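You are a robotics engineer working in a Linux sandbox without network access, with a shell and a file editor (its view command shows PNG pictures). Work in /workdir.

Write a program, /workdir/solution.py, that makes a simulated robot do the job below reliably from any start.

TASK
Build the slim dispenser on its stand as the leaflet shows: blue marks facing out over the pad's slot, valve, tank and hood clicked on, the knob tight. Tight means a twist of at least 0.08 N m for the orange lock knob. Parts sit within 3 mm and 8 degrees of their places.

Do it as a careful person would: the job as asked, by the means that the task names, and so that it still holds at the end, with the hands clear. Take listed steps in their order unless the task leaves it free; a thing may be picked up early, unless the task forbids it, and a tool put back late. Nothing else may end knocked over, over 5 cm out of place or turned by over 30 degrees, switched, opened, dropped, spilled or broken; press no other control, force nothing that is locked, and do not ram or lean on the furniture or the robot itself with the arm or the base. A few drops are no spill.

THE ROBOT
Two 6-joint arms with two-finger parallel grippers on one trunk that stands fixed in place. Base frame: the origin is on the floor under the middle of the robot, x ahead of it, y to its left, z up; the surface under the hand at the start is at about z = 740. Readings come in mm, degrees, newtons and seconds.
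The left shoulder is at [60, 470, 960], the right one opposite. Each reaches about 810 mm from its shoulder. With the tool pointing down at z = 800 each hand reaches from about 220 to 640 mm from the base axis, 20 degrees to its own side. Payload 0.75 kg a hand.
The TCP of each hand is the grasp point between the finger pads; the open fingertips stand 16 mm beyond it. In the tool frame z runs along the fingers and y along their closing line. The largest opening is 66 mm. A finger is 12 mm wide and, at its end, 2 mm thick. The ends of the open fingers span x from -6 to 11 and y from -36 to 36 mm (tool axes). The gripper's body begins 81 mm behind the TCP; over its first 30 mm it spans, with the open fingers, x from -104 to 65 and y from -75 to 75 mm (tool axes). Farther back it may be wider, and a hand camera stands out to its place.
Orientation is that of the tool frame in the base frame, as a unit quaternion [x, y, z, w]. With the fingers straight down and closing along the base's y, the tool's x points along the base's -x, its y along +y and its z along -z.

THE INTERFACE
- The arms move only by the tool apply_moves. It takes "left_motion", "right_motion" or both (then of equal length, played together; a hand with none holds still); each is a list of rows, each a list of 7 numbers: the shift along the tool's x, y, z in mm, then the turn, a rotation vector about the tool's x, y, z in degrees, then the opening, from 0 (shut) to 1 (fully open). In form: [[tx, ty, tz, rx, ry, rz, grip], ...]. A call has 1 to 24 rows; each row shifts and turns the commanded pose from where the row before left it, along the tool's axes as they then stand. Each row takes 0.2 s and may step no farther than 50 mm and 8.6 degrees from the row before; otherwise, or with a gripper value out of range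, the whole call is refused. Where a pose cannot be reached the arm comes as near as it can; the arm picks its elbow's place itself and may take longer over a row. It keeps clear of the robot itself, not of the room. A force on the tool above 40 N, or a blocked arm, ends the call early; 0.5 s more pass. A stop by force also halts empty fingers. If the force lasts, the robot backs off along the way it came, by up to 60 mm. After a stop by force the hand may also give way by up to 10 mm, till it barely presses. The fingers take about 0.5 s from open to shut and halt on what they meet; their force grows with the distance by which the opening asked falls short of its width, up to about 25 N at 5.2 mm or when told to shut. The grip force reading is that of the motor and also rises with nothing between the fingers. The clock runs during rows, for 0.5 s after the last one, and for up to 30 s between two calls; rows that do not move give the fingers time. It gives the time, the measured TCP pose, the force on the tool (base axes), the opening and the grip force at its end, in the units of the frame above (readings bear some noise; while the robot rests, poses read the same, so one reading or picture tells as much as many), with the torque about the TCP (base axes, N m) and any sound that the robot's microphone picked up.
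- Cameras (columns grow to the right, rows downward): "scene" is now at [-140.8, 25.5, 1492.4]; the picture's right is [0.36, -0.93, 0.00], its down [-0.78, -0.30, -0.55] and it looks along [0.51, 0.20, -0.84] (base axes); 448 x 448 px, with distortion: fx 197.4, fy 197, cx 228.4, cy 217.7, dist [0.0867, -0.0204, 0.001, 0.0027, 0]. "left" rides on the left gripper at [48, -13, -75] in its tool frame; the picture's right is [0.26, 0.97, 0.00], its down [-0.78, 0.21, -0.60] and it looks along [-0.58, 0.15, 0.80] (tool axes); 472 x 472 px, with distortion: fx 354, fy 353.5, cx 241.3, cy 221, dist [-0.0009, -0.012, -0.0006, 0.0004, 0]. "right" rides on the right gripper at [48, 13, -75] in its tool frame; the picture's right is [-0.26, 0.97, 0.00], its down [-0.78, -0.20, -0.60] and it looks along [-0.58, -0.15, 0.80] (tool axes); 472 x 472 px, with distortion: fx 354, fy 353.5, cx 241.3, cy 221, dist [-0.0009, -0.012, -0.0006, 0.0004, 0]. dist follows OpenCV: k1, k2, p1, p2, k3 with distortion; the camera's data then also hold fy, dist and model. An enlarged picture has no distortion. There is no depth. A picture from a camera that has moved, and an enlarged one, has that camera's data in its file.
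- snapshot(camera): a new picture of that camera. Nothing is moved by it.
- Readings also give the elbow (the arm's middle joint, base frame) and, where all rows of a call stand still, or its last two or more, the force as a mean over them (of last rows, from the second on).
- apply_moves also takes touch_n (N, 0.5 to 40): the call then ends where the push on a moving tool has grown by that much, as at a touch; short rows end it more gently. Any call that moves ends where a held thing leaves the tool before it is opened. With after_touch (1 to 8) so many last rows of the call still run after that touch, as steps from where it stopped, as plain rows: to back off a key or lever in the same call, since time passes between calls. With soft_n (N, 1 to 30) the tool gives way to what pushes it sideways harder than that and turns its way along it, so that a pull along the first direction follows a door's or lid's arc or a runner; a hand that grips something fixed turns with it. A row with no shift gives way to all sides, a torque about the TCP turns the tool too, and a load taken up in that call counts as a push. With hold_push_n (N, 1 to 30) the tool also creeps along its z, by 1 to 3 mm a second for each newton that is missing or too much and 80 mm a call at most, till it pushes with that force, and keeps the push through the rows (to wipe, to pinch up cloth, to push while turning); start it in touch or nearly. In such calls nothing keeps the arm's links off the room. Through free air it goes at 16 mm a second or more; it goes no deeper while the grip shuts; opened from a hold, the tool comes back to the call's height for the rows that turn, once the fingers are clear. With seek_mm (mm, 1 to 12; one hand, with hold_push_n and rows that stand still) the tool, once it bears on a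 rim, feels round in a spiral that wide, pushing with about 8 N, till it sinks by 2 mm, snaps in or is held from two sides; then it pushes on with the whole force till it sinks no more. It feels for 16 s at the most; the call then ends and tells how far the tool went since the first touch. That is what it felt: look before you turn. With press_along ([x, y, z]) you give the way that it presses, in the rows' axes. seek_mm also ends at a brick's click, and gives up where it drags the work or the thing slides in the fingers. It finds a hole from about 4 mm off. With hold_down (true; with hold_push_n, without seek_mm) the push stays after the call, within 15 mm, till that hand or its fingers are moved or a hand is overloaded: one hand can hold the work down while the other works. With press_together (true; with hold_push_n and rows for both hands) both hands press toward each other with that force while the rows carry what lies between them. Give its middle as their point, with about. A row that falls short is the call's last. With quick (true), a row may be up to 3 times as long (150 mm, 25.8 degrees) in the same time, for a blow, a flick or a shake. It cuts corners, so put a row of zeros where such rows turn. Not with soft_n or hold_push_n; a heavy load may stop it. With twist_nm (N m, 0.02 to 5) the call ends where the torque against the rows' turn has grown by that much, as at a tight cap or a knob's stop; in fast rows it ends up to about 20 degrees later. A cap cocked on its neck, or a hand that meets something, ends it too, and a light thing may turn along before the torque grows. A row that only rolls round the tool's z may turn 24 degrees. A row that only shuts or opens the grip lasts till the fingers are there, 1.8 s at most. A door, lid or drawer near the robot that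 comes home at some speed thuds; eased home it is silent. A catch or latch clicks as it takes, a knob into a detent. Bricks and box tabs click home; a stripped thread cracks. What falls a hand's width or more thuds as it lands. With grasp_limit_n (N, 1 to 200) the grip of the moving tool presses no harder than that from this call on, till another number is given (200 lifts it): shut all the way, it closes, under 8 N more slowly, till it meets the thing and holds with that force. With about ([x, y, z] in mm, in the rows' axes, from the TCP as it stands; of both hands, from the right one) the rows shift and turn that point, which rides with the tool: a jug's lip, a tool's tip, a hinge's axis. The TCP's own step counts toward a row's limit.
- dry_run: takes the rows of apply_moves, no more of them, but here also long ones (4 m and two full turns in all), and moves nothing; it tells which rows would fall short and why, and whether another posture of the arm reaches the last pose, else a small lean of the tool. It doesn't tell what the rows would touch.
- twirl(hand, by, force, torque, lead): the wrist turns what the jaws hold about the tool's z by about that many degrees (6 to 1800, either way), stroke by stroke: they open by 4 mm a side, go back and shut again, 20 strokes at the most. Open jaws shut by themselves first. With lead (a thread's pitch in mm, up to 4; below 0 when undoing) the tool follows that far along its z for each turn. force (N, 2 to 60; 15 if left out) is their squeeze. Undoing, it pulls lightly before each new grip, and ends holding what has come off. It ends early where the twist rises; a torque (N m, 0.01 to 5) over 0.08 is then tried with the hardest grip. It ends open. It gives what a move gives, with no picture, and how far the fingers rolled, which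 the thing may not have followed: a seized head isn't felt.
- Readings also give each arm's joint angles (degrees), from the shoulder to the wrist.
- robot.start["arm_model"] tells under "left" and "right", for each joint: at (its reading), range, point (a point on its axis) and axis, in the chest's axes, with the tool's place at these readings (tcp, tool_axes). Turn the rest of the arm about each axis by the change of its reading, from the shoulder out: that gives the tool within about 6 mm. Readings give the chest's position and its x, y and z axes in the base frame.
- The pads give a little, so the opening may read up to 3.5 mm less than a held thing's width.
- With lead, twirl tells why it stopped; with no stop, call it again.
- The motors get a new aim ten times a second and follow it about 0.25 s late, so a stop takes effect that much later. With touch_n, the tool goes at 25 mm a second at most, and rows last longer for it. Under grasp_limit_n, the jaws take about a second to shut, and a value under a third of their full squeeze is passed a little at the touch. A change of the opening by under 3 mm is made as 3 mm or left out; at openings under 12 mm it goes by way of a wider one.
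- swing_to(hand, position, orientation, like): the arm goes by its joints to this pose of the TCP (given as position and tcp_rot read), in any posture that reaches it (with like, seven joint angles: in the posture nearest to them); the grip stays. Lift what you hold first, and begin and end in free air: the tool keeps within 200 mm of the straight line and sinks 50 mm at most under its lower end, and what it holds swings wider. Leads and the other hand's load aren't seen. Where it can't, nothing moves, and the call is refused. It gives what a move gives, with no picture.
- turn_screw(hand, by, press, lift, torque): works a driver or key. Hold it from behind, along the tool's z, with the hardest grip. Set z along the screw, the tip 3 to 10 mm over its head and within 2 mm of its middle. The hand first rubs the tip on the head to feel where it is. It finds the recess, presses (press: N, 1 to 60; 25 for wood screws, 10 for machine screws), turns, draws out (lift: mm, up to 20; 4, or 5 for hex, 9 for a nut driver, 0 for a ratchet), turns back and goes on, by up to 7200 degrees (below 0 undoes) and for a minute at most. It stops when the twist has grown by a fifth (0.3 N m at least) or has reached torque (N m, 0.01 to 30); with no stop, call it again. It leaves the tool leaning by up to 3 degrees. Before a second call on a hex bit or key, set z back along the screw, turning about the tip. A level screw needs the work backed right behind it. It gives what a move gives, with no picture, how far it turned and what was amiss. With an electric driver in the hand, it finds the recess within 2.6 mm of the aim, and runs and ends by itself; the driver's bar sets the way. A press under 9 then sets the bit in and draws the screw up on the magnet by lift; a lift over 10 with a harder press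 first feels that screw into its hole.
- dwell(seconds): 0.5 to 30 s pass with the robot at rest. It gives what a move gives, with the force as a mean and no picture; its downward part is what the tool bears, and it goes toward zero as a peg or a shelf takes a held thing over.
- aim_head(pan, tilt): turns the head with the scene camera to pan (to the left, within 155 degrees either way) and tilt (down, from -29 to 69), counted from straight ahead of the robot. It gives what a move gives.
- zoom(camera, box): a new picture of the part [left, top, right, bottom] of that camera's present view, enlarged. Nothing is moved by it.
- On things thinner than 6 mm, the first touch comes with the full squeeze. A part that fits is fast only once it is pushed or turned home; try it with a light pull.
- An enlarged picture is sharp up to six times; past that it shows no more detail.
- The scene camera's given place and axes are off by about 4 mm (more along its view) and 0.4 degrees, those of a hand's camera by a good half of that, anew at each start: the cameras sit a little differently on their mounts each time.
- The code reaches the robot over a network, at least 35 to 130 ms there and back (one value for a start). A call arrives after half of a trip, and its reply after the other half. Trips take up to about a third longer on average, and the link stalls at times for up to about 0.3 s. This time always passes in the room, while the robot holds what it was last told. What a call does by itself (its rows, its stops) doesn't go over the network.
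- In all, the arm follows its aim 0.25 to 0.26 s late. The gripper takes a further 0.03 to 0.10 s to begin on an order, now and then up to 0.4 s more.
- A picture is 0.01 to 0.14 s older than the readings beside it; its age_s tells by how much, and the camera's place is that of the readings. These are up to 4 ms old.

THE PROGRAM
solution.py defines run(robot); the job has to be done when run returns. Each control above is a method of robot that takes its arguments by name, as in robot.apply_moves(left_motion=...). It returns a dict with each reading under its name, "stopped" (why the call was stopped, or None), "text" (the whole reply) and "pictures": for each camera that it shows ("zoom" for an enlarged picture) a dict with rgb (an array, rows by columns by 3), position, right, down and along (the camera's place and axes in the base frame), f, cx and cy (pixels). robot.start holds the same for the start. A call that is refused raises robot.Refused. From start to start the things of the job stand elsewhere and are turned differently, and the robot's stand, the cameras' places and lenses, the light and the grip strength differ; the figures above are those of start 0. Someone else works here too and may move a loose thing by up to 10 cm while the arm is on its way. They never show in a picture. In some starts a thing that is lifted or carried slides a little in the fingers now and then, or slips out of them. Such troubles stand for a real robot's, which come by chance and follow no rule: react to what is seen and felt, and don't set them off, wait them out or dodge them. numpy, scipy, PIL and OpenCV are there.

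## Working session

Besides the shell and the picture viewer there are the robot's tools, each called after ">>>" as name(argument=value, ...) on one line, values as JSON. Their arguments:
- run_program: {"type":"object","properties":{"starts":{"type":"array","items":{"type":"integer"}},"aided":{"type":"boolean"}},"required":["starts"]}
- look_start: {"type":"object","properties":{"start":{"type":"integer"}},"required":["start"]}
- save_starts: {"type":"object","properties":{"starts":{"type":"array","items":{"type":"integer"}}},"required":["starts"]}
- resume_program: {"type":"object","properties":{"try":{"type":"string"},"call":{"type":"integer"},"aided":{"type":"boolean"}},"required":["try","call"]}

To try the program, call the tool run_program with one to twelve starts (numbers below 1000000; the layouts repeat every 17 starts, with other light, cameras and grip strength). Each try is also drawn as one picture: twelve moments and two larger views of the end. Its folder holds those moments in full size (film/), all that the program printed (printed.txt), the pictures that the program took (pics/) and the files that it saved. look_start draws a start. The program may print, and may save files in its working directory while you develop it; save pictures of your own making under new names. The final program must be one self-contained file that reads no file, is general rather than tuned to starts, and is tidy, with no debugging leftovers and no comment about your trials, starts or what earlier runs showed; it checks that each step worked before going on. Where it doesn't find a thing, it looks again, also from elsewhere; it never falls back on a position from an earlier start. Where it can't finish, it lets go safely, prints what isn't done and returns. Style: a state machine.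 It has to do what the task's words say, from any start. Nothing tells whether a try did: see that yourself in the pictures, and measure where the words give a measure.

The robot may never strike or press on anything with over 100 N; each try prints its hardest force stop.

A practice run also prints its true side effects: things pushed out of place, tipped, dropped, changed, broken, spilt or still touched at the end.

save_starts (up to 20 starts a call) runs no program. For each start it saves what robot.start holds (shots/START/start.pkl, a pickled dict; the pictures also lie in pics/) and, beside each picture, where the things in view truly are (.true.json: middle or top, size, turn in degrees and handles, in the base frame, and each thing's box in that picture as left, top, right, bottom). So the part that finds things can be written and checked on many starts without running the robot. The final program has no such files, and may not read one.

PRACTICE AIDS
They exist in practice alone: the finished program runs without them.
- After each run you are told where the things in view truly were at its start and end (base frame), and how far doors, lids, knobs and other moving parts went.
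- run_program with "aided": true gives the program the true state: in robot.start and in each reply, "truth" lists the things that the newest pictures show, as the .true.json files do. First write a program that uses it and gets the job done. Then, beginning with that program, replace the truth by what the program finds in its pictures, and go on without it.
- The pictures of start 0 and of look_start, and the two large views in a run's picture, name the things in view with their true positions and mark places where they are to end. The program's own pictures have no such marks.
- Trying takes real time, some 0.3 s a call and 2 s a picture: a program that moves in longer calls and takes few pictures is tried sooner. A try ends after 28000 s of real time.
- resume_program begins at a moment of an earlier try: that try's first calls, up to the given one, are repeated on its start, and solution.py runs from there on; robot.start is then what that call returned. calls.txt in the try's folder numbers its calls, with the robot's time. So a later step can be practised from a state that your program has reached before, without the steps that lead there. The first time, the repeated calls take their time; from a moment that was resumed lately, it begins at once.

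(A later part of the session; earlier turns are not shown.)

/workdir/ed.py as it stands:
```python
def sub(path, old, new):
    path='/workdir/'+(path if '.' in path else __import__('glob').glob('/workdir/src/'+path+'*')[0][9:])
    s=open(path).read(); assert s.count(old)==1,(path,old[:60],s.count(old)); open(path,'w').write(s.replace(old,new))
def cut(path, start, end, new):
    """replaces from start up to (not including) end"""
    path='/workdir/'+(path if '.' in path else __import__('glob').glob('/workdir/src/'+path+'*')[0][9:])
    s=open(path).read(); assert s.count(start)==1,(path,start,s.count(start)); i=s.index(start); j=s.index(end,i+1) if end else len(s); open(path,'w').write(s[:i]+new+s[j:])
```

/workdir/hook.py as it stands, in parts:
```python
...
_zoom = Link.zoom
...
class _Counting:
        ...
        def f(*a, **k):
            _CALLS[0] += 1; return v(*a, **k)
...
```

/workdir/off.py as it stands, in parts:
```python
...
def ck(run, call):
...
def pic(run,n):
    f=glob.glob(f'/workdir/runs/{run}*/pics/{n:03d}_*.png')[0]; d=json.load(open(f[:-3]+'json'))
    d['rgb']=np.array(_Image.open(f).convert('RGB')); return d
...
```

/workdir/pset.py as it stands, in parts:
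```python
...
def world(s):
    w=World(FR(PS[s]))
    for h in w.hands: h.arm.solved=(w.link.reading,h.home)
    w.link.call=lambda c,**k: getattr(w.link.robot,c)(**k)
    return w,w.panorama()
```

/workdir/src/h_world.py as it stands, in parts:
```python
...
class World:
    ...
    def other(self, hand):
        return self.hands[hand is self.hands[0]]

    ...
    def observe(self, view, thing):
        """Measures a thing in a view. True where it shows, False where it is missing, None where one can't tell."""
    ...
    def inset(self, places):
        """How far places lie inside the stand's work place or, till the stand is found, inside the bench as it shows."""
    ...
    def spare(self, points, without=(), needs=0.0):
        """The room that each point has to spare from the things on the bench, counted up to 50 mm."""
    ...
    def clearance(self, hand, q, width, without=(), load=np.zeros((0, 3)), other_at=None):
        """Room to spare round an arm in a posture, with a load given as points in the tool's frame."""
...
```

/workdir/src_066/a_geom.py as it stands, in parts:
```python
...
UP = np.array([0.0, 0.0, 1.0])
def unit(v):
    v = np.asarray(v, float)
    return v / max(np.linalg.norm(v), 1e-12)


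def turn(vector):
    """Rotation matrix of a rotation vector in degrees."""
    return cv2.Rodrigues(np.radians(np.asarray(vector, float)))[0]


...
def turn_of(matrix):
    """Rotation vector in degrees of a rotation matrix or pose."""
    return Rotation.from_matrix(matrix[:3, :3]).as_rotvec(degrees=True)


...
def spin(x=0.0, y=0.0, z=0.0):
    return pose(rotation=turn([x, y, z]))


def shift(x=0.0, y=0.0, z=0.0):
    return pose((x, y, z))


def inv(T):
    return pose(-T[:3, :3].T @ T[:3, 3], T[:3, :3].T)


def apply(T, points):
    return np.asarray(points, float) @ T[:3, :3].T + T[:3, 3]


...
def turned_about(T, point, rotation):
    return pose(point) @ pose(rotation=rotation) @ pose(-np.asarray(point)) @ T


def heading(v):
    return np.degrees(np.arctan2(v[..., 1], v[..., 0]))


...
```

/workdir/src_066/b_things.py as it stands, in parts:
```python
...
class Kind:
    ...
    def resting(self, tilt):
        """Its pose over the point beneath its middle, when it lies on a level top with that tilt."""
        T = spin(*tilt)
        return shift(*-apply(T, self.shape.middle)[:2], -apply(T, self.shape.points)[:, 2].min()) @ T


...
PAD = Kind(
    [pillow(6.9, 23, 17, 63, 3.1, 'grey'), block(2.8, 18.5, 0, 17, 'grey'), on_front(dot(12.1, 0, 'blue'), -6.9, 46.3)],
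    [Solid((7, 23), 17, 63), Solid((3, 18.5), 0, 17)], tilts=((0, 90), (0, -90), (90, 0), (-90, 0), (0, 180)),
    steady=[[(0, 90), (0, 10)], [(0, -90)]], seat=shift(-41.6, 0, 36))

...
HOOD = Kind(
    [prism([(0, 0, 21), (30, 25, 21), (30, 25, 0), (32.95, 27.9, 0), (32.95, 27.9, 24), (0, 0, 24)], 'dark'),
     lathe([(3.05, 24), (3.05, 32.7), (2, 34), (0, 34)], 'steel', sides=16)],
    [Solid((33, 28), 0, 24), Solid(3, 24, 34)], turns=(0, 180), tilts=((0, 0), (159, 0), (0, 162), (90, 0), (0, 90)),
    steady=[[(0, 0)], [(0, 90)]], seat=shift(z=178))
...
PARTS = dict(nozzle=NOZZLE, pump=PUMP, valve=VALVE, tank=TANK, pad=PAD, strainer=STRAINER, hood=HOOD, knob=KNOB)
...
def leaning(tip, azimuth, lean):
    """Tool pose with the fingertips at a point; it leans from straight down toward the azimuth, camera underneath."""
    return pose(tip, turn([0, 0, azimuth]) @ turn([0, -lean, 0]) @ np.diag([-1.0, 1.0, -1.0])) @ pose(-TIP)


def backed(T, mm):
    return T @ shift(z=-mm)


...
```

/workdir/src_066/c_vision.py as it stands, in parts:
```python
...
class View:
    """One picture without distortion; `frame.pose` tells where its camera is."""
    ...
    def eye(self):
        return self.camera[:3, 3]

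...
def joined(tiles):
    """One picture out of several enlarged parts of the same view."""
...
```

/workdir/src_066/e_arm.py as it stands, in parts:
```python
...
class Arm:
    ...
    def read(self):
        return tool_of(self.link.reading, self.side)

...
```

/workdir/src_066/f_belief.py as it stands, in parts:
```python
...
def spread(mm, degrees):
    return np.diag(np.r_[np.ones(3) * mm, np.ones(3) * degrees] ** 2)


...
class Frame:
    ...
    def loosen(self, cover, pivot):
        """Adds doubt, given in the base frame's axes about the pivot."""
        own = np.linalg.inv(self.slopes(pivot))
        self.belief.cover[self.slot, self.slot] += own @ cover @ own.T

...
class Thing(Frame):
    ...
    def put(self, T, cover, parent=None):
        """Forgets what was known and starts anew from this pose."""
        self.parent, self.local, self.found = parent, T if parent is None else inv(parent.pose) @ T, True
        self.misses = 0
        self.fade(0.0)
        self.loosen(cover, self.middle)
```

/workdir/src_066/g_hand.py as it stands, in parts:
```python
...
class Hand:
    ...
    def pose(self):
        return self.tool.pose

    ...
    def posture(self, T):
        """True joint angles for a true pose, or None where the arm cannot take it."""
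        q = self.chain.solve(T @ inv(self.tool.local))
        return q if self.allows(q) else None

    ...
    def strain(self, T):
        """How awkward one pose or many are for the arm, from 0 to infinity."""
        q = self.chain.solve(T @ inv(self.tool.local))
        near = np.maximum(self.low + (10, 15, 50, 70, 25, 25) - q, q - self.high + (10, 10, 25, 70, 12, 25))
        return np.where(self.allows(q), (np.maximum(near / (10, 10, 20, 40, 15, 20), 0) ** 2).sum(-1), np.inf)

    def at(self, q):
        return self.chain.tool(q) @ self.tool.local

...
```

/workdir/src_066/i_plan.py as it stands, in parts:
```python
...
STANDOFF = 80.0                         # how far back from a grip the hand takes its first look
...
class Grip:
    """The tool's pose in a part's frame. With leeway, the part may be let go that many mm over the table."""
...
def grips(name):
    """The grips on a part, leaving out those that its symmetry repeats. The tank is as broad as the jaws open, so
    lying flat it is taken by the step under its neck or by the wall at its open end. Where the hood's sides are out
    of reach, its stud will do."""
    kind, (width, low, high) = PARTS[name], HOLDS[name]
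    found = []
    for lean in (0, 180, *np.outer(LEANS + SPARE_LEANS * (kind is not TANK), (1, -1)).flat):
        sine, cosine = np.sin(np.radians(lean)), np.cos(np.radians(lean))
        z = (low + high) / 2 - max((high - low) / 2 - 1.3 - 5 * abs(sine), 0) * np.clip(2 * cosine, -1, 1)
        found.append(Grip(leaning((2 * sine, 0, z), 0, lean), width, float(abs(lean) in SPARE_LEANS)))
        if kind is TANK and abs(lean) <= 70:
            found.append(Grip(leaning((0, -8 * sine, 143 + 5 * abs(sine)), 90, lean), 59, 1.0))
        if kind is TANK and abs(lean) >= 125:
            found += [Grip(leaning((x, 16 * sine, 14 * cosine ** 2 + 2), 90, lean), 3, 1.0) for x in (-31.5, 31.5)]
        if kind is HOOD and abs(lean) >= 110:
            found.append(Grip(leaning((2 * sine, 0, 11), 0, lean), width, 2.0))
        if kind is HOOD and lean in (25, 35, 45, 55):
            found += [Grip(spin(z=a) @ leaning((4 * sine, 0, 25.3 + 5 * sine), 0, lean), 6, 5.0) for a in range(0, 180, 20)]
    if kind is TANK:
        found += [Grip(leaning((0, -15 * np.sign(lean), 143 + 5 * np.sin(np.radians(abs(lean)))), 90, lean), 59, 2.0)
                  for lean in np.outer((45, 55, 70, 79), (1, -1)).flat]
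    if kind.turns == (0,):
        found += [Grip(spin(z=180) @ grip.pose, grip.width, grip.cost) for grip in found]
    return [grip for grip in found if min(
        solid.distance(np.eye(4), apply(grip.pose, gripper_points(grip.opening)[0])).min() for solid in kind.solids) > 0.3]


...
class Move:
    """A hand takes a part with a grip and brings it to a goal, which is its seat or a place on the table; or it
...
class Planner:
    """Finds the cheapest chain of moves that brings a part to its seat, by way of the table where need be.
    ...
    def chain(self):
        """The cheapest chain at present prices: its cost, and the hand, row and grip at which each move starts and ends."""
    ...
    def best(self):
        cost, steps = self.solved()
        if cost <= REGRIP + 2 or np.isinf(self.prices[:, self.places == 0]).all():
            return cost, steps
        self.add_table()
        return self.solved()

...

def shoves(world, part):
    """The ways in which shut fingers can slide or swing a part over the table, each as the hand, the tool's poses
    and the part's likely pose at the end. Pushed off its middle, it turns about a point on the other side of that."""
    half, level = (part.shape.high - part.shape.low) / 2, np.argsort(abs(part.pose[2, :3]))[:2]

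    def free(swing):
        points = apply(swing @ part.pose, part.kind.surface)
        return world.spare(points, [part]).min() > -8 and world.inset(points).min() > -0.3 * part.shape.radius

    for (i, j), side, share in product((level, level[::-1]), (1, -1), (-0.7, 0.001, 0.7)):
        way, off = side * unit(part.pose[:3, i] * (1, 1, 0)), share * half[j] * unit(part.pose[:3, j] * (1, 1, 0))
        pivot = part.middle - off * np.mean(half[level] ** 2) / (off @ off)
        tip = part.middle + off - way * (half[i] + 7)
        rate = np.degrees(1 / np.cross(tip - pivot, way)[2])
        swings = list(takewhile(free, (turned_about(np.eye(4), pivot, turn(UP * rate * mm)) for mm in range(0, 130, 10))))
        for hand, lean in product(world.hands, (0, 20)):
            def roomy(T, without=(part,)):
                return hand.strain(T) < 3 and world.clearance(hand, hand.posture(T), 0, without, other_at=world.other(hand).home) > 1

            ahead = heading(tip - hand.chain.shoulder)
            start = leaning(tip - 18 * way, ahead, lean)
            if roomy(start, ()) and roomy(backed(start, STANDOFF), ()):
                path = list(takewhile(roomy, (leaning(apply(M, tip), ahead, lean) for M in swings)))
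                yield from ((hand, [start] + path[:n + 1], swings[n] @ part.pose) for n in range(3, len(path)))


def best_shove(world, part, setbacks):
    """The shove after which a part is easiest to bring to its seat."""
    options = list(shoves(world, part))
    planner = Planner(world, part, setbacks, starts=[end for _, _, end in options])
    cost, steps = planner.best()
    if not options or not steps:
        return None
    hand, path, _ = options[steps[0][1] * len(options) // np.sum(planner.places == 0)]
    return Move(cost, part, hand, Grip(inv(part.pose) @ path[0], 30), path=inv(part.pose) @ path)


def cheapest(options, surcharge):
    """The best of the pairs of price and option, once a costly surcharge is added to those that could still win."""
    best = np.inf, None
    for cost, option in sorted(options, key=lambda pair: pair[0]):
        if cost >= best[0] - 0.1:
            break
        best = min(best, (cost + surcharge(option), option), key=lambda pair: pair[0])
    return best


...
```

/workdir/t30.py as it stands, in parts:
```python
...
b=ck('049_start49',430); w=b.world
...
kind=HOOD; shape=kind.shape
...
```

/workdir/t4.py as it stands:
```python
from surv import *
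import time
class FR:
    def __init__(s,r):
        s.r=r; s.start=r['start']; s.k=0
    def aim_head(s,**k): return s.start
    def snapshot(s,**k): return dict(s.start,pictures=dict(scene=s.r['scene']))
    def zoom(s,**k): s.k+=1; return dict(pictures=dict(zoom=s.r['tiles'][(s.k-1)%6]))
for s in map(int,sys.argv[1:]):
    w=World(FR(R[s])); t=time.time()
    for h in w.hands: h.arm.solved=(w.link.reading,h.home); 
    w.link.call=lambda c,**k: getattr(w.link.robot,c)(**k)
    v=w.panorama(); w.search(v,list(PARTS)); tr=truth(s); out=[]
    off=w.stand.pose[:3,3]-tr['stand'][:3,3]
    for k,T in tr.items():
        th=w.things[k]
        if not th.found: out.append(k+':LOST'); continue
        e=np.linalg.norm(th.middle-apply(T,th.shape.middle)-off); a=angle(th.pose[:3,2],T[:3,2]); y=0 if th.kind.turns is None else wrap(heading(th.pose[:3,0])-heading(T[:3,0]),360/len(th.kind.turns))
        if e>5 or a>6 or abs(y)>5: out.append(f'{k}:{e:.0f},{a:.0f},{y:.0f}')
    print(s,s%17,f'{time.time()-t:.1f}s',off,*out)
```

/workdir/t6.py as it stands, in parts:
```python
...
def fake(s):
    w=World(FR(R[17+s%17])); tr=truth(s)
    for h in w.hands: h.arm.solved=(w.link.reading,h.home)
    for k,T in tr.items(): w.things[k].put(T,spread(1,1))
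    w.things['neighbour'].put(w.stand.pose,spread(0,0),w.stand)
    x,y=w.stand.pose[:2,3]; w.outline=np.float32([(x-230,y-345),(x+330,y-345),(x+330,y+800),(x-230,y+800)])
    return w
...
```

```bash
cd /workdir && cat t6.py | head -40; sed -n '/^def spin/,/^def /p' src/a_geom.py; cat src/g_hand.py
```

```text
exec(open('t4.py').read().split('for s in map')[0])
def fake(s):
    w=World(FR(R[17+s%17])); tr=truth(s)
    for h in w.hands: h.arm.solved=(w.link.reading,h.home)
    for k,T in tr.items(): w.things[k].put(T,spread(1,1))
    w.things['neighbour'].put(w.stand.pose,spread(0,0),w.stand)
    x,y=w.stand.pose[:2,3]; w.outline=np.float32([(x-230,y-345),(x+330,y-345),(x+330,y+800),(x-230,y+800)])
    return w
def wl(T): return round(angle(T[:3,2],-UP)*(1 if T[2,0]<.01 else -1))
def show(pl,m):
    if m is None: return 'NONE'
    c,st=pl.solved()
    return f'{c:.1f} '+str([(pl.rows[b[1]]@shift(z=20)-pl.world.stand.pose)[:2,3].round().astype(int).tolist() for b in st[1:-1:2]])+'+'.join(f"{'lr'[a[0]]}{pl.grips[a[2]].width:.0f}({wl(pl.rows[a[1]]@pl.grips[a[2]].pose)},{wl(pl.rows[b[1]]@pl.grips[a[2]].pose)})" for a,b in zip(st[::2],st[1::2]))
if __name__=='__main__':
  print({k:len(grips(k)) for k in PARTS})
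  for s in map(int,sys.argv[1:]) if sys.argv[1:] else range(17):
    w=fake(s); t=time.time(); out=[]
    for k in PARTS:
        p=w.things[k]; pl=Planner(w,p); m=pl.first_move()
        if m is None or m.cost>3 or k=='tank': out.append(k[:4]+' '+show(pl,m))
        p.put(w.stand.pose@p.kind.seat,spread(1,1))
    print(s,f'{time.time()-t:.0f}s',*out,sep=' | ',flush=True)
def spin(x=0.0, y=0.0, z=0.0):
    return pose(rotation=turn([x, y, z]))


def shift(x=0.0, y=0.0, z=0.0):


# --------------------------------------------------------------------------- a hand with its camera

FLEX = spread(1.8, 0.6)                 # what the joints' offsets leave unexplained
BODY_SHAPE = Shape([moved(block(*solid.half[:2], -solid.half[2], solid.half[2], 'dark'), solid.placed) for solid in BODY])
LIMB_SHAPE = Shape([block(35, 35, -20, 325, 'dark')])


def beyond(vector, mm):
    """What is left of a vector past its first so many mm."""
    return vector * max(1 - mm / max(np.linalg.norm(vector), 0.1), 0)


class Hand:
    """One arm in terms of where its tool truly is."""

    def __init__(self, link, belief, side):
        self.link, self.side, self.arm = link, side, Arm(link, side)
        self.chain = self.arm.chain
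        self.joints = Joints(belief, self.arm)
        self.tool = Frame(belief, np.eye(4), self.joints, FLEX)
        picture = link.robot.start['pictures'][side]
        self.camera = Frame(belief, inv(self.arm.read) @ camera_of(picture), self.tool, spread(2.4, 0.25))
        self.lens = Lens(link, side, picture, self.camera)
        self.low, self.high = (self.chain.limits + (5, -5)).T
        self.low[[2, 4]] = 20, 14
        self.held, self.held_width, self.drifted_at = None, 0.0, self.arm.read
        self.landed, self.veer = self.pose, np.zeros(3)
        self.home = self.chain.solve(leaning(self.chain.shoulder + (230, 0, 75), 0, 0))

    @property
    def pose(self):
        return self.tool.pose

    @property
    def q(self):
        return self.arm.q + self.joints.offsets

    @property
    def width(self):
        return round(self.arm.width, 1)

    def posture(self, T):
        """True joint angles for a true pose, or None where the arm cannot take it."""
        q = self.chain.solve(T @ inv(self.tool.local))
        return q if self.allows(q) else None

    def allows(self, q):
        return ((self.low < q - self.joints.offsets) & (q - self.joints.offsets < self.high)).all(-1)

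    def strain(self, T):
        """How awkward one pose or many are for the arm, from 0 to infinity."""
        q = self.chain.solve(T @ inv(self.tool.local))
        near = np.maximum(self.low + (10, 15, 50, 70, 25, 25) - q, q - self.high + (10, 10, 25, 70, 12, 25))
        return np.where(self.allows(q), (np.maximum(near / (10, 10, 20, 40, 15, 20), 0) ** 2).sum(-1), np.inf)

    def at(self, q):
        return self.chain.tool(q) @ self.tool.local

    def skeleton(self, q):
        """Shoulder, elbow and wrist."""
        moves = self.chain.links(q)
        return np.array([apply(moves[i], self.chain.points[i]) for i in (1, 2, 4)])

    def spheres(self, q):
        """Centres and radii of balls that enclose the arm and its gripper."""
        shoulder, elbow, wrist = self.skeleton(q)
        gripper = apply(self.at(q), [(0, 40, -100), (0, -40, -100), (-65, 0, -120), (35, 0, -100), (0, 0, -45), (0, 0, -5)])
        centres = np.r_[np.linspace(shoulder, elbow, 6), np.linspace(elbow, wrist, 7)[1:], gripper]
        return centres, np.r_[np.full(12, 45.0), 52, 52, 58, 48, 55, 38]

    def blockers(self, own_view):
        fingers = [(finger_shape(self.width), self.pose)]
        if own_view:
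            return fingers
        joints = self.skeleton(self.q)
        limbs = [(LIMB_SHAPE, pose(a, align(UP, b - a))) for a, b in zip(joints, joints[1:])]
        return fingers + [(BODY_SHAPE, self.pose)] + limbs

    def load(self):
        """Points all over the held part, in the tool's frame. One that is not seen where it was may have swung down
        about the fingertips, as far as to hang from them."""
        if not self.held:
            return np.zeros((0, 3))
        points = apply(self.held.local, self.held.kind.surface)
        if not self.held.misses:
            return points
        lies, down = points.mean(0) - TIP, -self.pose[2, :3]
        swing = wrap(heading(down[[2, 0]]) - heading(lies[[2, 0]]))
        return np.concatenate([(points - TIP) @ turn([0, share * swing, 0]).T + TIP for share in np.linspace(0, 1, 5)])

    def drift(self):
        """Lets go of what was known about the flex, by as much as the arm has moved."""
        mm, degrees = gap(self.drifted_at, self.arm.read)
        if mm + degrees > 0.3:
            kept = np.exp(-(mm / 200 + degrees / 40) ** 2 / 2 - 0.002 - mm / 3000)
            self.tool.fade(kept)
            self.tool.belief.cover[self.tool.slot, self.tool.slot] += (1 - kept ** 2) * FLEX
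            self.tool.local, self.drifted_at = blend(np.eye(4), self.tool.local, kept), self.arm.read

    def as_read(self, T):
        q = self.chain.solve(T @ inv(self.tool.local))
        if np.isnan(q).any():
            raise Setback('a pose lies out of reach')
        return q - self.joints.offsets

    @property
    def empty(self):
        return self.arm.width < 0.8

    @property
    def slipped(self):
        return self.held is not None and (self.empty or self.arm.width < self.held_width - 2.5)

    def checked(self, trouble):
        if self.slipped:
            raise Setback('the %s slipped' % self.held.name)
        if trouble:
            raise Setback('the %s arm was stopped: %s' % (self.side, trouble))

    def follow(self, poses):
        self.checked(self.arm.follow([self.as_read(T) for T in poses]))

    def glide(self, T, mm=12.0):
        """A straight move."""
        self.follow(line(self.pose, T, mm, mm / 3))

    def creep(self, T, point=TIP, mm=4.0):
        """A short move that brings a point of the tool to where the pose has it."""
        self.checked(self.arm.creep(point, -self.miss(T, point), mm))
        self.landed, self.veer = self.pose, np.zeros(3)

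    def steer(self, T, point=TIP):
        """Creeps to a pose, or glides where the tool also has to turn."""
        if gap(self.pose, T)[1] > 1.2:
            self.glide(T, 6)
        else:
            self.creep(T, point)

    def descend(self, T, point, rim=0.0):
        """Lets a point of the tool down to where a pose has it, or till it gets no further. The steps are short round
        the height of the rim; below that the tool is guided, and only large errors to the side are steered against."""
        self.arm.touching, owed, step = True, 0.0, 0.0
        for _ in range(20 + int(self.miss(T, point)[2] / 5)):
            miss = self.miss(T, point)
            if miss[2] < -1.5 or owed > (2 if miss[2] < rim + 1 else step + 1):
                break
            step, aside = np.clip(abs(miss[2] - rim) - 1.5, 1.5, np.clip(miss[2] + 1, 1.5, 5)), miss * (1, 1, 0)
            if miss[2] < rim - 1:
                aside = beyond(aside, 1.3)
            self.creep(pose(-aside - UP * step) @ self.pose, point)
            owed = max(0.8 * owed + step - (miss[2] - self.miss(T, point)[2]) - 0.15 * step, 0)

    def bear(self, forces, enough=lambda: False):
        """Pushes down with one force after the other, as long as the tool stays on what it bears on. Where it strays
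        from the place that it crept to, the next push works against that."""
        start = self.pose
        for force in forces:
            astray = beyond(self.miss(self.landed) * (1, 1, 0), 1.5)
            self.veer += astray
            self.checked(self.arm.push(-UP * force, -astray - self.veer))
            if enough() or gap(start, self.pose)[0] > 9 or np.linalg.norm(self.miss(self.landed)[:2]) > 7:
                break

    def withdraw(self, rise=0.0):
        """Lifts the tool by so many mm and backs it off along its z, as far as the arm allows."""
        start = raised(self.pose, rise)
        ends = [backed(start, mm) for mm in (60, 45, 30, 15)]
        self.follow(line(self.pose, start, 5) + line(start, next((T for T in ends if self.posture(T) is not None), start), 12))
        self.arm.touching = False

    def miss(self, T, point=TIP):
        """From where a pose has a point of the tool to where it is."""
        return apply(self.pose, point) - apply(T, point)

    def twist_about(self, point):
        """The torque on the tool about the upright through a point, in N m."""
        return self.arm.reading('moment')[2] + np.cross(self.pose[:3, 3] - point, self.arm.force)[2] / 1000

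    def swing(self, route, check=None):
        """A move through the postures of a route, in short pieces where there is something to check on the way."""
        stops = [self.arm.q] + [q - self.joints.offsets for q in route]
        postures = [q for a, b in zip(stops, stops[1:]) for q in self.arm.sweep(a, b, 22.0 if self.held else 35.0)]
        while check and len(postures) > 7:
            self.checked(self.arm.follow(postures[:5]))
            postures = postures[5:]
            check()
        self.checked(self.arm.follow(postures))


class Lens:
    """Takes enlarged pictures of given places."""

    def __init__(self, link, name, picture, frame):
        self.link, self.name, self.frame = link, name, frame
        self.f, self.centre, self.size = picture['f'], np.array([picture['cx'], picture['cy']]), len(picture['rgb'])

    def pixels(self, points):
        local = apply(inv(self.frame.pose), points)
        return self.centre + self.f * local[..., :2] / np.maximum(local[..., 2:], 1.0)

    def covers(self, points):
        return (np.abs(self.pixels(points) - self.size / 2) < self.size / 2).all(-1).mean() > 0.2

    def view(self, points=None, margin=0.0):
        """A picture of the points with so many mm round them; of everything where none are given."""
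        low, high = np.zeros(2), np.full(2, self.size)
        if points is not None:
            uv = self.pixels(points)
            extra = self.f * margin / np.linalg.norm(points - self.frame.pose[:3, 3], axis=1).min()
            low, high = np.clip(uv.min(0) - extra, 0, self.size), np.clip(uv.max(0) + extra, 0, self.size)
        half = max((high - low).max(), self.size / 6) / 2
        middle = np.clip((low + high) / 2, half, self.size - half)
        return View(self.link.zoom(self.name, [*(middle - half), *(middle + half)]), self.frame)
```

```bash
cd /workdir && (timeout 500 python t47.py pad 0 1 2 7 > /tmp/o1.txt & timeout 500 python t47.py pad 10 11 12 16 > /tmp/o2.txt; wait; cat /tmp/o1.txt /tmp/o2.txt)
```

```text
0| 30s| pad S1 X3 XX XX XX 
1| 35s| pad 1X 3X XX XX XX 
2| 22s| pad 11 23 XX XX XX 
7| 29s| pad S2 23 XX XX XX 
10| 35s| pad 22 XX XX XX S2 
11| 66s| pad 2X 32 XX XX XX 
12| 57s| pad X2 2X XX XX XS 
16| 15s| pad 1X 33 XX XX X3 
```

```bash
cd /workdir && cat > e1.py <<'E'
from ed import *
sub('b', "        T = spin(*tilt)\n", "        T = spin(x=tilt[0]) @ spin(y=tilt[1])\n")
sub('b', "steady=[[(0, 90), (0, 10)], [(0, -90)]]", "steady=[[(0, 90), (0, 10), (70, 90), (-70, 90)], [(0, -90)]]")
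sub('i', """        if kind is HOOD and abs(lean) >= 110:""", """        if kind is PAD and 45 <= abs(lean) <= 135:
            found.append(Grip(leaning((0, -8 * sine, 40), 90, lean), 13.8, 1.0))
        if kind is HOOD and abs(lean) >= 110:""")
sub('i', """Where the hood's sides are out
    of reach, its stud will do.""", """Where the hood's sides are out
    of reach, its stud will do, and a pad that stands on its edge is taken by its faces.""")
E
python e1.py; cat > t60.py <<'E'
import sys
args=sys.argv[1:]; sys.argv=sys.argv[:1]
exec(open('t6.py').read().split("if __name__")[0])
name=args[0]; rests=[int(c) for c in args[1]]; N=int(args[2])
for s in map(int,args[3:]):
    w=fake(s); t=time.time(); rng=np.random.default_rng(s)
    for k in PARTS:
        p=w.things[k]; T0=p.pose
        if k==name:
            for r in rests:
                n=0
                for _ in range(200):
                    a=rng.random(); at=a*T0[:3,3]+(1-a)*w.stand.pose[:3,3]+rng.normal(size=3)*45
                    T=shift(at[0],at[1],740)@spin(z=rng.random()*360)@p.kind.rests[r]
                    pts=apply(T,p.kind.surface)
                    if w.spare(pts,[p]).min()<3 or w.inset(pts).min()<0 or at[0]<240: continue
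                    p.put(T,spread(1,1)); t=time.time()
                    pl=Planner(w,p); c,st=pl.best()
                    if not st:
                        m=best_shove(w,p,0); res='S' if m else 'X'; res+=f' shoves {len(list(shoves(w,p)))} open {np.isfinite(pl.prices[:,pl.places==0]).sum()} checked {len(pl.checked)}'
                    else: res=str(len(st)//2)
                    if not st or len(args)<5: print(s,'rest',r,(p.middle-w.stand.pose[:3,3])[:2].round(),round(heading(T[:3,2])),'spare',w.spare(pts,[p]).min().round(),res,f'{time.time()-t:.0f}s',flush=True)
                    else: print(res,end=' ')
                    n+=1
                    if n==N: break
        p.put(w.stand.pose@p.kind.seat,spread(1,1))
E
(timeout 550 python t60.py pad 0123 3 0 1 2 > /tmp/o1.txt & timeout 550 python t60.py pad 0123 3 7 10 11 > /tmp/o2.txt; wait; cat /tmp/o1.txt /tmp/o2.txt)
```

```text
0 rest 0 [ 72. -90.] -23 spare 10.0 S shoves 6 open 0 checked 10 13s
1 2 3 0 rest 1 [ 73. -99.] -10 spare 4.0 X shoves 2 open 0 checked 10 10s
0 rest 1 [-124.  -78.] -9 spare 10.0 X shoves 23 open 0 checked 49 54s
2 2 2 0 rest 3 [-29. -93.] 59 spare 13.0 X shoves 0 open 0 checked 25 10s
2 0 rest 3 [  66. -108.] 149 spare 11.0 S shoves 18 open 0 checked 13 18s
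1 1 rest 0 [ -40. -110.] 113 spare 5.0 X shoves 3 open 0 checked 19 35s
1 1 rest 1 [-61. -84.] -19 spare 10.0 X shoves 0 open 0 checked 25 9s
3 1 rest 1 [ -43. -111.] 107 spare 4.0 X shoves 1 open 0 checked 26 10s
2 2 2 2 2 2 1 1 2 3 3 3 2 2 2 2 2 2 7 rest 0 [-85. -64.] -56 spare 12.0 S shoves 6 open 0 checked 8 24s
2 7 rest 0 [-56. -94.] -30 spare 3.0 X shoves 0 open 0 checked 16 7s
2 3 7 rest 1 [-38. -94.] -44 spare 5.0 X shoves 0 open 0 checked 9 9s
2 7 rest 2 [ 30. -79.] -32 spare 9.0 X shoves 0 open 0 checked 11 8s
2 2 7 rest 3 [ 25. -79.] -25 spare 13.0 X shoves 0 open 0 checked 15 8s
7 rest 3 [ 27. -63.] -172 spare 4.0 X shoves 0 open 0 checked 20 8s
2 2 1 10 rest 1 [-77. -56.] -49 spare 3.0 X shoves 1 open 0 checked 43 9s
3 3 10 rest 2 [ 72. -70.] -142 spare 5.0 X shoves 0 open 0 checked 7 7s
2 10 rest 2 [ 19. -96.] 6 spare 6.0 X shoves 6 open 0 checked 22 9s
2 2 2 2 11 rest 0 [ 59. -92.] 142 spare 5.0 X shoves 1 open 0 checked 20 33s
11 rest 0 [ 74. -99.] -179 spare 8.0 X shoves 1 open 0 checked 14 1s
2 3 2 2 2 2 2 2 2 
```

```bash
cd /workdir && cat > e1.py <<'E'
from ed import *
cut('i', "def shoves(world, part):", "def cheapest(", '''def shoves(world, part):
    """The ways in which shut fingers can slide or swing a part over the table, each as the hand, the tool's poses
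    and the part's likely pose at the end. Pushed off its middle, it turns about a point on the other side of that."""
    half, level = (part.shape.high - part.shape.low) / 2, np.argsort(abs(part.pose[2, :3]))[:2]

    def free(swing):
        points = apply(swing @ part.pose, part.kind.surface)
        return world.spare(points, [part]).min() > -8 and world.inset(points).min() > -0.3 * part.shape.radius

    def track(hand, tips, aside, lean):
        """The tool's poses over these points, as far as there is room; the first one lies clear of the part."""
        def roomy(T, without=(part,)):
            return hand.strain(T) < 3 and world.clearance(hand, hand.posture(T), 0, without, other_at=world.other(hand).home) > 1

        poses = [leaning(tip, heading(part.middle - hand.chain.shoulder) + aside, lean) for tip in tips]
        return list(takewhile(roomy, poses)) if all(roomy(backed(poses[0], mm), ()) for mm in (0, 40, STANDOFF)) else []

    for (i, j), side, share in product((level, level[::-1]), (1, -1), (-0.7, 0.001, 0.7)):
        way, off = side * unit(part.pose[:3, i] * (1, 1, 0)), share * half[j] * unit(part.pose[:3, j] * (1, 1, 0))
        pivot = part.middle - off * np.mean(half[level] ** 2) / (off @ off)
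        tip = part.middle + off - way * (half[i] + 7)
        rate = np.degrees(1 / np.cross(tip - pivot, way)[2])
        swings = list(takewhile(free, (turned_about(np.eye(4), pivot, turn(UP * rate * mm)) for mm in range(0, 130, 10))))
        hand, path = None, []
        for run_up, aside, lean, one in product((18, 7), (0, -30, 30, -60, 60, -90, 90), (0, 20, 40), world.hands):
            if len(path) < len(swings) - 2:
                longer = track(one, [tip - run_up * way] + [apply(M, tip) for M in swings], aside, lean)
                hand, path = (one, longer) if len(longer) > len(path) else (hand, path)
        yield from ((hand, path[:n + 2], swings[n] @ part.pose) for n in range(2, len(path) - 1))


def best_shove(world, part, setbacks):
    """The shove after which a part is easiest to bring to its seat, or else the one that gets it most into the open."""
    def openness(T):
        points = apply(T, part.kind.surface)
        return np.minimum(world.spare(points, [part]), world.inset(points)).mean()

    options = list(shoves(world, part))
    if not options:
        return None
    planner = Planner(world, part, setbacks, starts=[end for _, _, end in options])
    cost, steps = planner.best()
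    best = steps[0][1] * len(options) // np.sum(planner.places == 0) if steps else np.argmax([openness(end) for _, _, end in options])
    hand, path, end = options[best]
    if not steps and openness(end) < openness(part.pose) + 3:
        return None
    return Move(cost, part, hand, Grip(inv(part.pose) @ path[0], 30), path=inv(part.pose) @ path)


''')
E
python e1.py; cat ed.py; grep -n "def cheapest" -B4 src/i_plan.py; sed -i "s/res='S' if m else 'X'; res+=f' shoves {len(list(shoves(w,p)))} open/res='X' if not m else 'S' if np.isfinite(m.cost) else 's'; res+=f' open/" t60.py
(timeout 570 python t60.py pad 0123 3 0 1 > /tmp/o1.txt & timeout 570 python t60.py pad 0123 3 7 10 11 > /tmp/o2.txt; wait; cat /tmp/o1.txt /tmp/o2.txt)
```

```text
def sub(path, old, new):
    path='/workdir/'+(path if '.' in path else __import__('glob').glob('/workdir/src/'+path+'*')[0][9:])
    s=open(path).read(); assert s.count(old)==1,(path,old[:60],s.count(old)); open(path,'w').write(s.replace(old,new))
def cut(path, start, end, new):
    """replaces from start up to (not including) end"""
    path='/workdir/'+(path if '.' in path else __import__('glob').glob('/workdir/src/'+path+'*')[0][9:])
    s=open(path).read(); assert s.count(start)==1,(path,start,s.count(start)); i=s.index(start); j=s.index(end,i+1) if end else len(s); open(path,'w').write(s[:i]+new+s[j:])
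263-        return None
264-    return Move(cost, part, hand, Grip(inv(part.pose) @ path[0], 30), path=inv(part.pose) @ path)
265-
266-
267:def cheapest(options, surcharge):
0 rest 0 [ 72. -90.] -23 spare 10.0 S open 0 checked 10 17s
1 2 3 0 rest 1 [ 73. -99.] -10 spare 4.0 s open 0 checked 10 59s
0 rest 1 [-124.  -78.] -9 spare 10.0 s open 0 checked 49 64s
2 2 2 0 rest 3 [-29. -93.] 59 spare 13.0 s open 0 checked 25 49s
2 0 rest 3 [  66. -108.] 149 spare 11.0 S open 0 checked 13 29s
1 1 rest 0 [ -40. -110.] 113 spare 5.0 S open 0 checked 19 12s
1 1 rest 1 [-61. -84.] -19 spare 10.0 s open 0 checked 25 47s
3 1 rest 1 [ -43. -111.] 107 spare 4.0 X open 0 checked 26 44s
2 2 2 2 2 2 7 rest 0 [-85. -64.] -56 spare 12.0 S open 0 checked 8 19s
2 7 rest 0 [-56. -94.] -30 spare 3.0 X open 0 checked 16 14s
2 3 7 rest 1 [-38. -94.] -44 spare 5.0 s open 0 checked 9 13s
2 7 rest 2 [ 30. -79.] -32 spare 9.0 X open 0 checked 11 16s
2 2 7 rest 3 [ 25. -79.] -25 spare 13.0 X open 0 checked 15 17s
7 rest 3 [ 27. -63.] -172 spare 4.0 X open 0 checked 20 13s
2 2 1 10 rest 1 [-77. -56.] -49 spare 3.0 X open 0 checked 43 40s
3 3 10 rest 2 [ 72. -70.] -142 spare 5.0 S open 0 checked 7 21s
2 10 rest 2 [ 19. -96.] 6 spare 6.0 S open 0 checked 22 26s
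2 2 2 2 11 rest 0 [ 59. -92.] 142 spare 5.0 X open 0 checked 20 39s
11 rest 0 [ 74. -99.] -179 spare 8.0 S open 0 checked 14 12s
2 3 2 2 2 2 2 2 2 
```

```bash
cd /workdir && for r in 065_start83 065_start88 065_start89 066_start98 066_start103 066_start97 066_start92; do echo == $r; grep -E "^(VERIFY|PRESS|RELEASE) pad|True pad" runs/$r/log.txt | awk '/^RELEASE pad/{f=1} f' | cut -c1-150 | sed 's/ d=\[[^]]*\]//' | awk 'NR<=12{print} {l=$0} END{print "last", l}'; done
```

```text
== 065_start83
RELEASE pad [0.6 0.3 0.9] 2 0 cpu66 #346
VERIFY pad [0.6 0.3 0.9] 2 0 cpu66 #348
      131 True pad s=0.95 p=1.00 v=0.81  seat[ 0.5 -0.4  0.8] [ 0.  -4.8 -0. ]
      132 True pad s=0.89 p=0.99 v=0.71  seat[ 0.2 -0.4  0.4] [ 0.  -4.9 -0. ]
PRESS pad [0.4 0.4 4.9] 2 0 cpu68 #350
      133 True pad s=0.88 p=0.98 v=0.73  seat[ 0.7 -0.1 -0. ] [ 0.3 -5.3 -0.2]
      134 True pad s=0.88 p=0.96 v=0.68  seat[ 0.3 -0.3  0.2] [ 0.2 -5.2 -0.1]
VERIFY pad [0.4 0.2 5.3] 2 0 cpu71 #367
      135 True pad s=0.82 p=1.00 v=0.48  seat[1.3 0.2 1. ] [ 0.7 -2.5  0.4]
      136 True pad s=0.95 p=1.00 v=0.82  seat[ 0.1 -0.2  0. ] [0. 0. 0.]
      158 True pad s=0.95 p=1.00 v=0.82  seat[ 0.1 -0.2  0.1] [0. 0. 0.]
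      199 True pad s=0.95 p=1.00 v=0.80  seat[ 0.2 -0.2  0.2] [-0. -0.  0.]
last       256 True pad s=0.59 p=0.83 v=0.80  seat[ 0.1 -0.2  0.1] [-0.  0.  0.]
== 065_start88
RELEASE pad [0.7 0.3 1.3] 2 0 cpu76 #398
VERIFY pad [0.7 0.3 1.3] 2 0 cpu76 #400
      146 True pad s=0.89 p=1.00 v=0.81  seat[ 0.1 -0.1  0.6] [ 0.1 -3.3 -0. ]
      147 True pad s=0.79 p=0.99 v=0.78  seat[-0.1  0.2  0.2] [ 0.1 -3.5 -0. ]
      148 True pad s=0.84 p=0.99 v=0.80  seat[-0.5  0.  -0.5] [ 0.  -0.1  0. ]
      170 True pad s=0.87 p=1.00 v=0.79  seat[-0.6  0.1 -0.6] [ 0.  -0.2  0. ]
      178 True pad s=0.88 p=1.00 v=0.77  seat[-0.7  0.1 -0.7] [ 0.  -0.3  0. ]
      226 True pad s=0.87 p=1.00 v=0.80  seat[-0.5  0.1 -0.7] [ 0.  -0.4  0. ]
      284 True pad s=0.88 p=1.00 v=0.80  seat[-0.5  0.1 -0.7] [ 0.  -0.5  0. ]
last       284 True pad s=0.88 p=1.00 v=0.80  seat[-0.5  0.1 -0.7] [ 0.  -0.5  0. ]
== 065_start89
RELEASE pad [0.6 0.  1.2] 2 0 cpu164 #405
VERIFY pad [0.6 0.  1.2] 2 0 cpu164 #407
      157 True pad s=0.95 p=1.00 v=0.75  seat[-0.7 -0.8  0.2] [ 0.  -2.  -0.2]
      158 True pad s=0.61 p=1.00 v=0.75  seat[-0.7 -0.5  0.1] [ 0.1 -2.3 -0.4]
      159 True pad s=0.90 p=1.00 v=0.79  seat[-0.5 -0.2 -0.5] [-0.  -0.2  0. ]
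      181 True pad s=0.92 p=0.98 v=0.79  seat[-0.5 -0.2 -0.6] [-0.  -0.4 -0. ]
      229 True pad s=0.91 p=0.98 v=0.79  seat[-0.6 -0.3 -0.8] [-0.1 -0.7  0. ]
      277 True pad s=0.92 p=0.98 v=0.79  seat[-0.5 -0.3 -0.8] [-0.1 -0.8  0. ]
last       277 True pad s=0.92 p=0.98 v=0.79  seat[-0.5 -0.3 -0.8] [-0.1 -0.8  0. ]
== 066_start98
RELEASE pad [1.1 0.5 0.4] 2 0 cpu86 #351
VERIFY pad [1.1 0.5 0.4] 2 0 cpu86 #353
      131 True pad s=0.95 p=1.00 v=0.80  seat[-1.7  0.1  0.8] [-0.   0.6  0. ]
      132 True pad s=0.79 p=1.00 v=0.75  seat[-0.4 -0.2  0.3] [-0.1  0.5  0.3]
      133 True pad s=0.96 p=0.98 v=0.81  seat[ 0.1 -0.   0.1] [0. 0. 0.]
      155 True pad s=0.96 p=0.98 v=0.81  seat[ 0.1 -0.   0.1] [0. 0. 0.]
      163 True pad s=0.96 p=0.98 v=0.81  seat[ 0.1 -0.   0.1] [0.1 0.  0. ]
      198 True pad s=0.94 p=0.98 v=0.81  seat[ 0.2 -0.1  0.1] [ 0.1 -0.   0. ]
      254 True pad s=0.74 p=0.91 v=0.80  seat[ 0.  -0.1  0. ] [0.1 0.  0. ]
last       254 True pad s=0.74 p=0.91 v=0.80  seat[ 0.  -0.1  0. ] [0.1 0.  0. ]
== 066_start103
RELEASE pad [0.6 0.  0.9] 2 0 cpu96 #374
VERIFY pad [0.6 0.  0.9] 2 0 cpu96 #376
      142 True pad s=0.92 p=0.98 v=0.81  seat[-0.3  0.4  0.6] [-0.1 -2.7 -0.5]
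      143 True pad s=0.83 p=0.99 v=0.77  seat[0.  0.4 0.3] [-0.1 -2.8 -0.5]
      144 True pad s=0.91 p=1.00 v=0.78  seat[-0.4  0.2 -0.4] [-0.  -0.1 -0. ]
      169 True pad s=0.92 p=1.00 v=0.78  seat[-0.6  0.3 -0.6] [-0.  -0.2 -0. ]
      177 True pad s=0.93 p=1.00 v=0.78  seat[-0.6  0.3 -0.7] [-0.  -0.2 -0. ]
      323 True pad s=0.93 p=1.00 v=0.78  seat[-1.2  0.2 -1.2] [-0.  -0.3 -0. ]
      384 True pad s=0.93 p=1.00 v=0.78  seat[-1.2  0.3 -1.2] [-0.  -0.4 -0. ]
last       384 True pad s=0.93 p=1.00 v=0.78  seat[-1.2  0.3 -1.2] [-0.  -0.4 -0. ]
== 066_start97
RELEASE pad [160.8 -36.   76. ] 3 1 cpu92 #396
      140 True pad s=0.90 p=0.98 v=0.72  at[301.9  16.1 746.9]
      141 True pad s=0.90 p=0.98 v=0.69  at[302.3  16.1 746.9]
      142 True pad s=0.88 p=0.98 v=0.72  at[302.2  16.  746.9]
      143 True pad s=0.87 p=0.98 v=0.73  at[302.2  16.  746.9]
      144 True pad s=0.79 p=0.97 v=0.74  at[303.5  16.9 746.7] inhand[-0.  -0.1  0.2] [ 0.  -0.5  0.7]
      145 True pad s=0.82 p=0.98 v=0.73  at[306.2  17.5 801.8] inhand[ 0.1 -0.2  0. ] [ 0.1 -0.3  0.9]
      146 True pad s=0.84 p=0.97 v=0.71  at[297.9   3.6 783.1] inhand[-0. -0.  0.] [-0.  -0.1 -0. ]
RELEASE pad [179.7 -27.9 112.4] 3 1 cpu100 #428
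      147 True pad s=0.82 p=0.96 v=1.00  at[301.    0.8 747.4]
      148 True pad s=0.82 p=1.00 v=0.74  at[301.2   1.1 747.2]
      149 True pad s=0.80 p=0.95 v=0.83  at[300.9   1.1 747.3]
last       274 True pad s=0.96 p=1.00 v=0.77  seat[0.  0.2 0.1] [-0.1  0.1 -0.1]
== 066_start92
RELEASE pad [0.6 0.1 1.1] 2 0 cpu76 #324
VERIFY pad [0.6 0.1 1.1] 2 0 cpu76 #326
      124 True pad s=0.95 p=0.98 v=0.81  seat[-0.1 -0.5  0.7] [ 0.1  0.2 -0.1]
      125 True pad s=0.82 p=0.90 v=0.76  seat[ 0.1 -0.5 -0.1] [0.1 0.2 0.1]
      126 True pad s=0.88 p=0.99 v=0.76  seat[ 0.1 -0.1  0.1] [-0.  0. -0.]
      148 True pad s=0.89 p=0.99 v=0.76  seat[ 0.2 -0.2  0.1] [ 0.  0. -0.]
      180 True pad s=0.89 p=0.99 v=0.76  seat[ 0.3 -0.3  0.1] [-0. -0. -0.]
      226 True pad s=0.93 p=1.00 v=0.76  seat[ 0.3 -0.4  0.1] [-0. -0. -0.]
last       226 True pad s=0.93 p=1.00 v=0.76  seat[ 0.3 -0.4  0.1] [-0. -0. -0.]
```

```bash
cd /workdir && cat src/f_belief.py | sed -n '/^class Frame/,$p'; cat > t61.py <<'E'
exec(open('off.py').read())
import builtins
log=lambda *a: None
for run in sys.argv[1:]:
    fs=sorted(glob.glob(f'runs/{run}/ck/0*_survey_.pkl')+glob.glob(f'runs/{run}/ck/1*_survey_.pkl'))
    if not fs: print(run,'-'); continue
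    call=int(fs[-1].split('/')[-1][:4]); b=ck(run,call); w=b.world; b.now=''
    zs=sorted(int(f.split('/')[-1].split('_')[0]) for f in glob.glob(f'runs/{run}/pics/*_zoom.png'))
    for h in w.hands: h.arm.solved=(w.link.reading,h.home); h.blockers=lambda own: []
    view=View(joined([pic(run,k) for k in zs[-6:]]),w.head.frame)
    p=w.things['pad']
    for n in ('knob','hood','tank'): w.observe(view,w.things[n])
    p.loosen(spread(0.1,3.0),p.pose[:3,3]); r=w.observe(view,p)
    E=inv(w.stand.pose@p.kind.seat)@p.pose
    print(run,r,round(p.scores[view.frame],2),E[:3,3],turn_of(E),apply(E,p.shape.middle)-p.shape.middle,flush=True)
E
python t61.py 065_start{82,83,85,86,87,88,89,90,91,93} 066_start{92,94,95,96,97,98,99,102,103,110} 2>&1 | grep -v "^   "
```

```text
class Frame:
    """A pose relative to a parent (None: the base frame) whose error the belief tracks, in its own axes."""

    def __init__(self, belief, local, parent, cover):
        self.belief, self.local, self.parent = belief, local, parent
        self.slot = belief.enrol(self, cover)

    @property
    def pose(self):
        return self.local if self.parent is None else self.parent.pose @ self.local

    def slopes(self, pivot):
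        T = self.pose
        return lever(pivot - T[:3, 3]) @ np.kron(np.eye(2), T[:3, :3])

    def correct(self, step):
        self.local = self.local @ pose(step[:3], turn(step[3:]))

    def loosen(self, cover, pivot):
        """Adds doubt, given in the base frame's axes about the pivot."""
        own = np.linalg.inv(self.slopes(pivot))
        self.belief.cover[self.slot, self.slot] += own @ cover @ own.T

    def fade(self, share):
        self.belief.cover[self.slot] *= share
        self.belief.cover[:, self.slot] *= share

    def hang_on(self, parent):
        """Makes the frame go along with another parent from now on."""
        T, belief = self.pose, self.belief
        rows = np.linalg.solve(self.slopes(T[:3, 3]), belief.between(self, parent, T[:3, 3])[0])
        belief.cover[self.slot] = rows @ belief.cover
        belief.cover[:, self.slot] = belief.cover @ rows.T
        self.parent, self.local = parent, T if parent is None else inv(parent.pose) @ T


class Joints(Frame):
    """The tool as the joint readings place it, once each joint's own offset is added."""

    def __init__(self, belief, arm):
        super().__init__(belief, None, None, np.diag([1.0, 1.0, 1.5, 2.5, 2.5, 2.5]) ** 2)
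        self.arm, self.offsets, self.known = arm, np.zeros(6), (None, None)

    @property
    def pose(self):
        q = self.arm.q + self.offsets
        if not np.array_equal(q, self.known[0]):
            self.known = q, self.arm.chain.tool(q)
        return self.known[1]

    def slopes(self, pivot):
        return lever(pivot - self.pose[:3, 3]) @ self.arm.chain.jacobian(self.arm.q + self.offsets)

    def correct(self, step):
        self.offsets = self.offsets + step


class Thing(Frame):
    def __init__(self, belief, name, kind):
        super().__init__(belief, np.eye(4), None, np.zeros((6, 6)))
        self.name, self.kind, self.shape, self.found = name, kind, kind.shape, False
        self.misses = 0                 # the number of views in a row that should have shown it and did not
        self.scores = {}                # how well it last fitted in each camera
        self.sure = 0.0                 # how clearly it has been seen which way round it lies; 1 settles that

    @property
    def middle(self):
        return apply(self.pose, self.shape.middle)

    @property
    def corners(self):
        low, high = self.shape.low, self.shape.high
        return apply(self.pose, [(x, y, z) for x in (low[0], high[0]) for y in (low[1], high[1]) for z in (low[2], high[2])])

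    def put(self, T, cover, parent=None):
        """Forgets what was known and starts anew from this pose."""
        self.parent, self.local, self.found = parent, T if parent is None else inv(parent.pose) @ T, True
        self.misses = 0
        self.fade(0.0)
        self.loosen(cover, self.middle)
065_start82 True 0.96 [ 0.4 -0.2  0.3] [-0.  -0.  -0.1] [ 0.4 -0.2  0.3]
065_start83 True 0.96 [ 0.2 -0.2  0.1] [ 0.  -4.3 -0.4] [-2.1 -0.2  0. ]
065_start85 True 0.98 [-0.1 -0.3 -0.1] [-0.3  0.1  0.5] [-0.  -0.2 -0.1]
065_start86 True 0.96 [-0.5  0.2 -0.3] [ 0.   0.2 -0.1] [-0.4  0.2 -0.3]
065_start87 True 0.97 [ 0.3 -0.1  0.2] [-0.  -0.1  0.1] [ 0.2 -0.1  0.2]
065_start88 True 0.95 [-0.5  0.1 -0.7] [-0.  -1.7 -0.1] [-1.4  0.1 -0.7]
065_start89 True 0.96 [-0.5 -0.3 -0.8] [-0.2 -1.5 -0.3] [-1.3 -0.2 -0.8]
065_start90 True 0.96 [ 0.3 -0.1  0.2] [-0.  -0.1  0.1] [ 0.2 -0.1  0.2]
065_start91 True 0.97 [ 0.4 -0.4  0.1] [-0.2 -0.2 -0.3] [ 0.3 -0.2  0.1]
065_start93 True 0.96 [0.2 0.1 0.1] [-0.2  0.  -0.3] [0.2 0.2 0.1]
066_start92 True 0.93 [ 0.3 -0.4  0.1] [-0.  -0.  -0.1] [ 0.3 -0.4  0.1]
066_start94 True 0.96 [0.2 0.  0.1] [-0.1 -0.  -0. ] [0.2 0.1 0.1]
066_start95 True 0.96 [0.2 0.2 0.1] [-0.1  0.1  0.2] [0.2 0.2 0.1]
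066_start96 True 0.97 [-0.6 -0.  -0.4] [ 0.1 -0.   0.4] [-0.6 -0.1 -0.4]
066_start97 True 0.97 [0.  0.2 0.1] [-0.3  0.2 -0.4] [0.1 0.4 0.1]
066_start98 True 0.96 [ 0.2 -0.1  0.1] [-0.  -3.2  0.4] [-1.6 -0.   0.1]
066_start99 True 0.94 [0.2 0.3 0.2] [-0.3 -0.1 -0.4] [0.2 0.5 0.2]
066_start102 True 0.97 [ 0.1 -0.1  0.1] [-0.4  0.1 -0.1] [0.2 0.1 0.1]
066_start103 True 0.95 [-1.1  0.2 -1.2] [-0.1 -1.1 -0.4] [-1.7  0.3 -1.2]
066_start110 True 0.96 [ 0.3 -0.3  0.2] [ 0.   0.1 -0.3] [ 0.3 -0.3  0.2]
```

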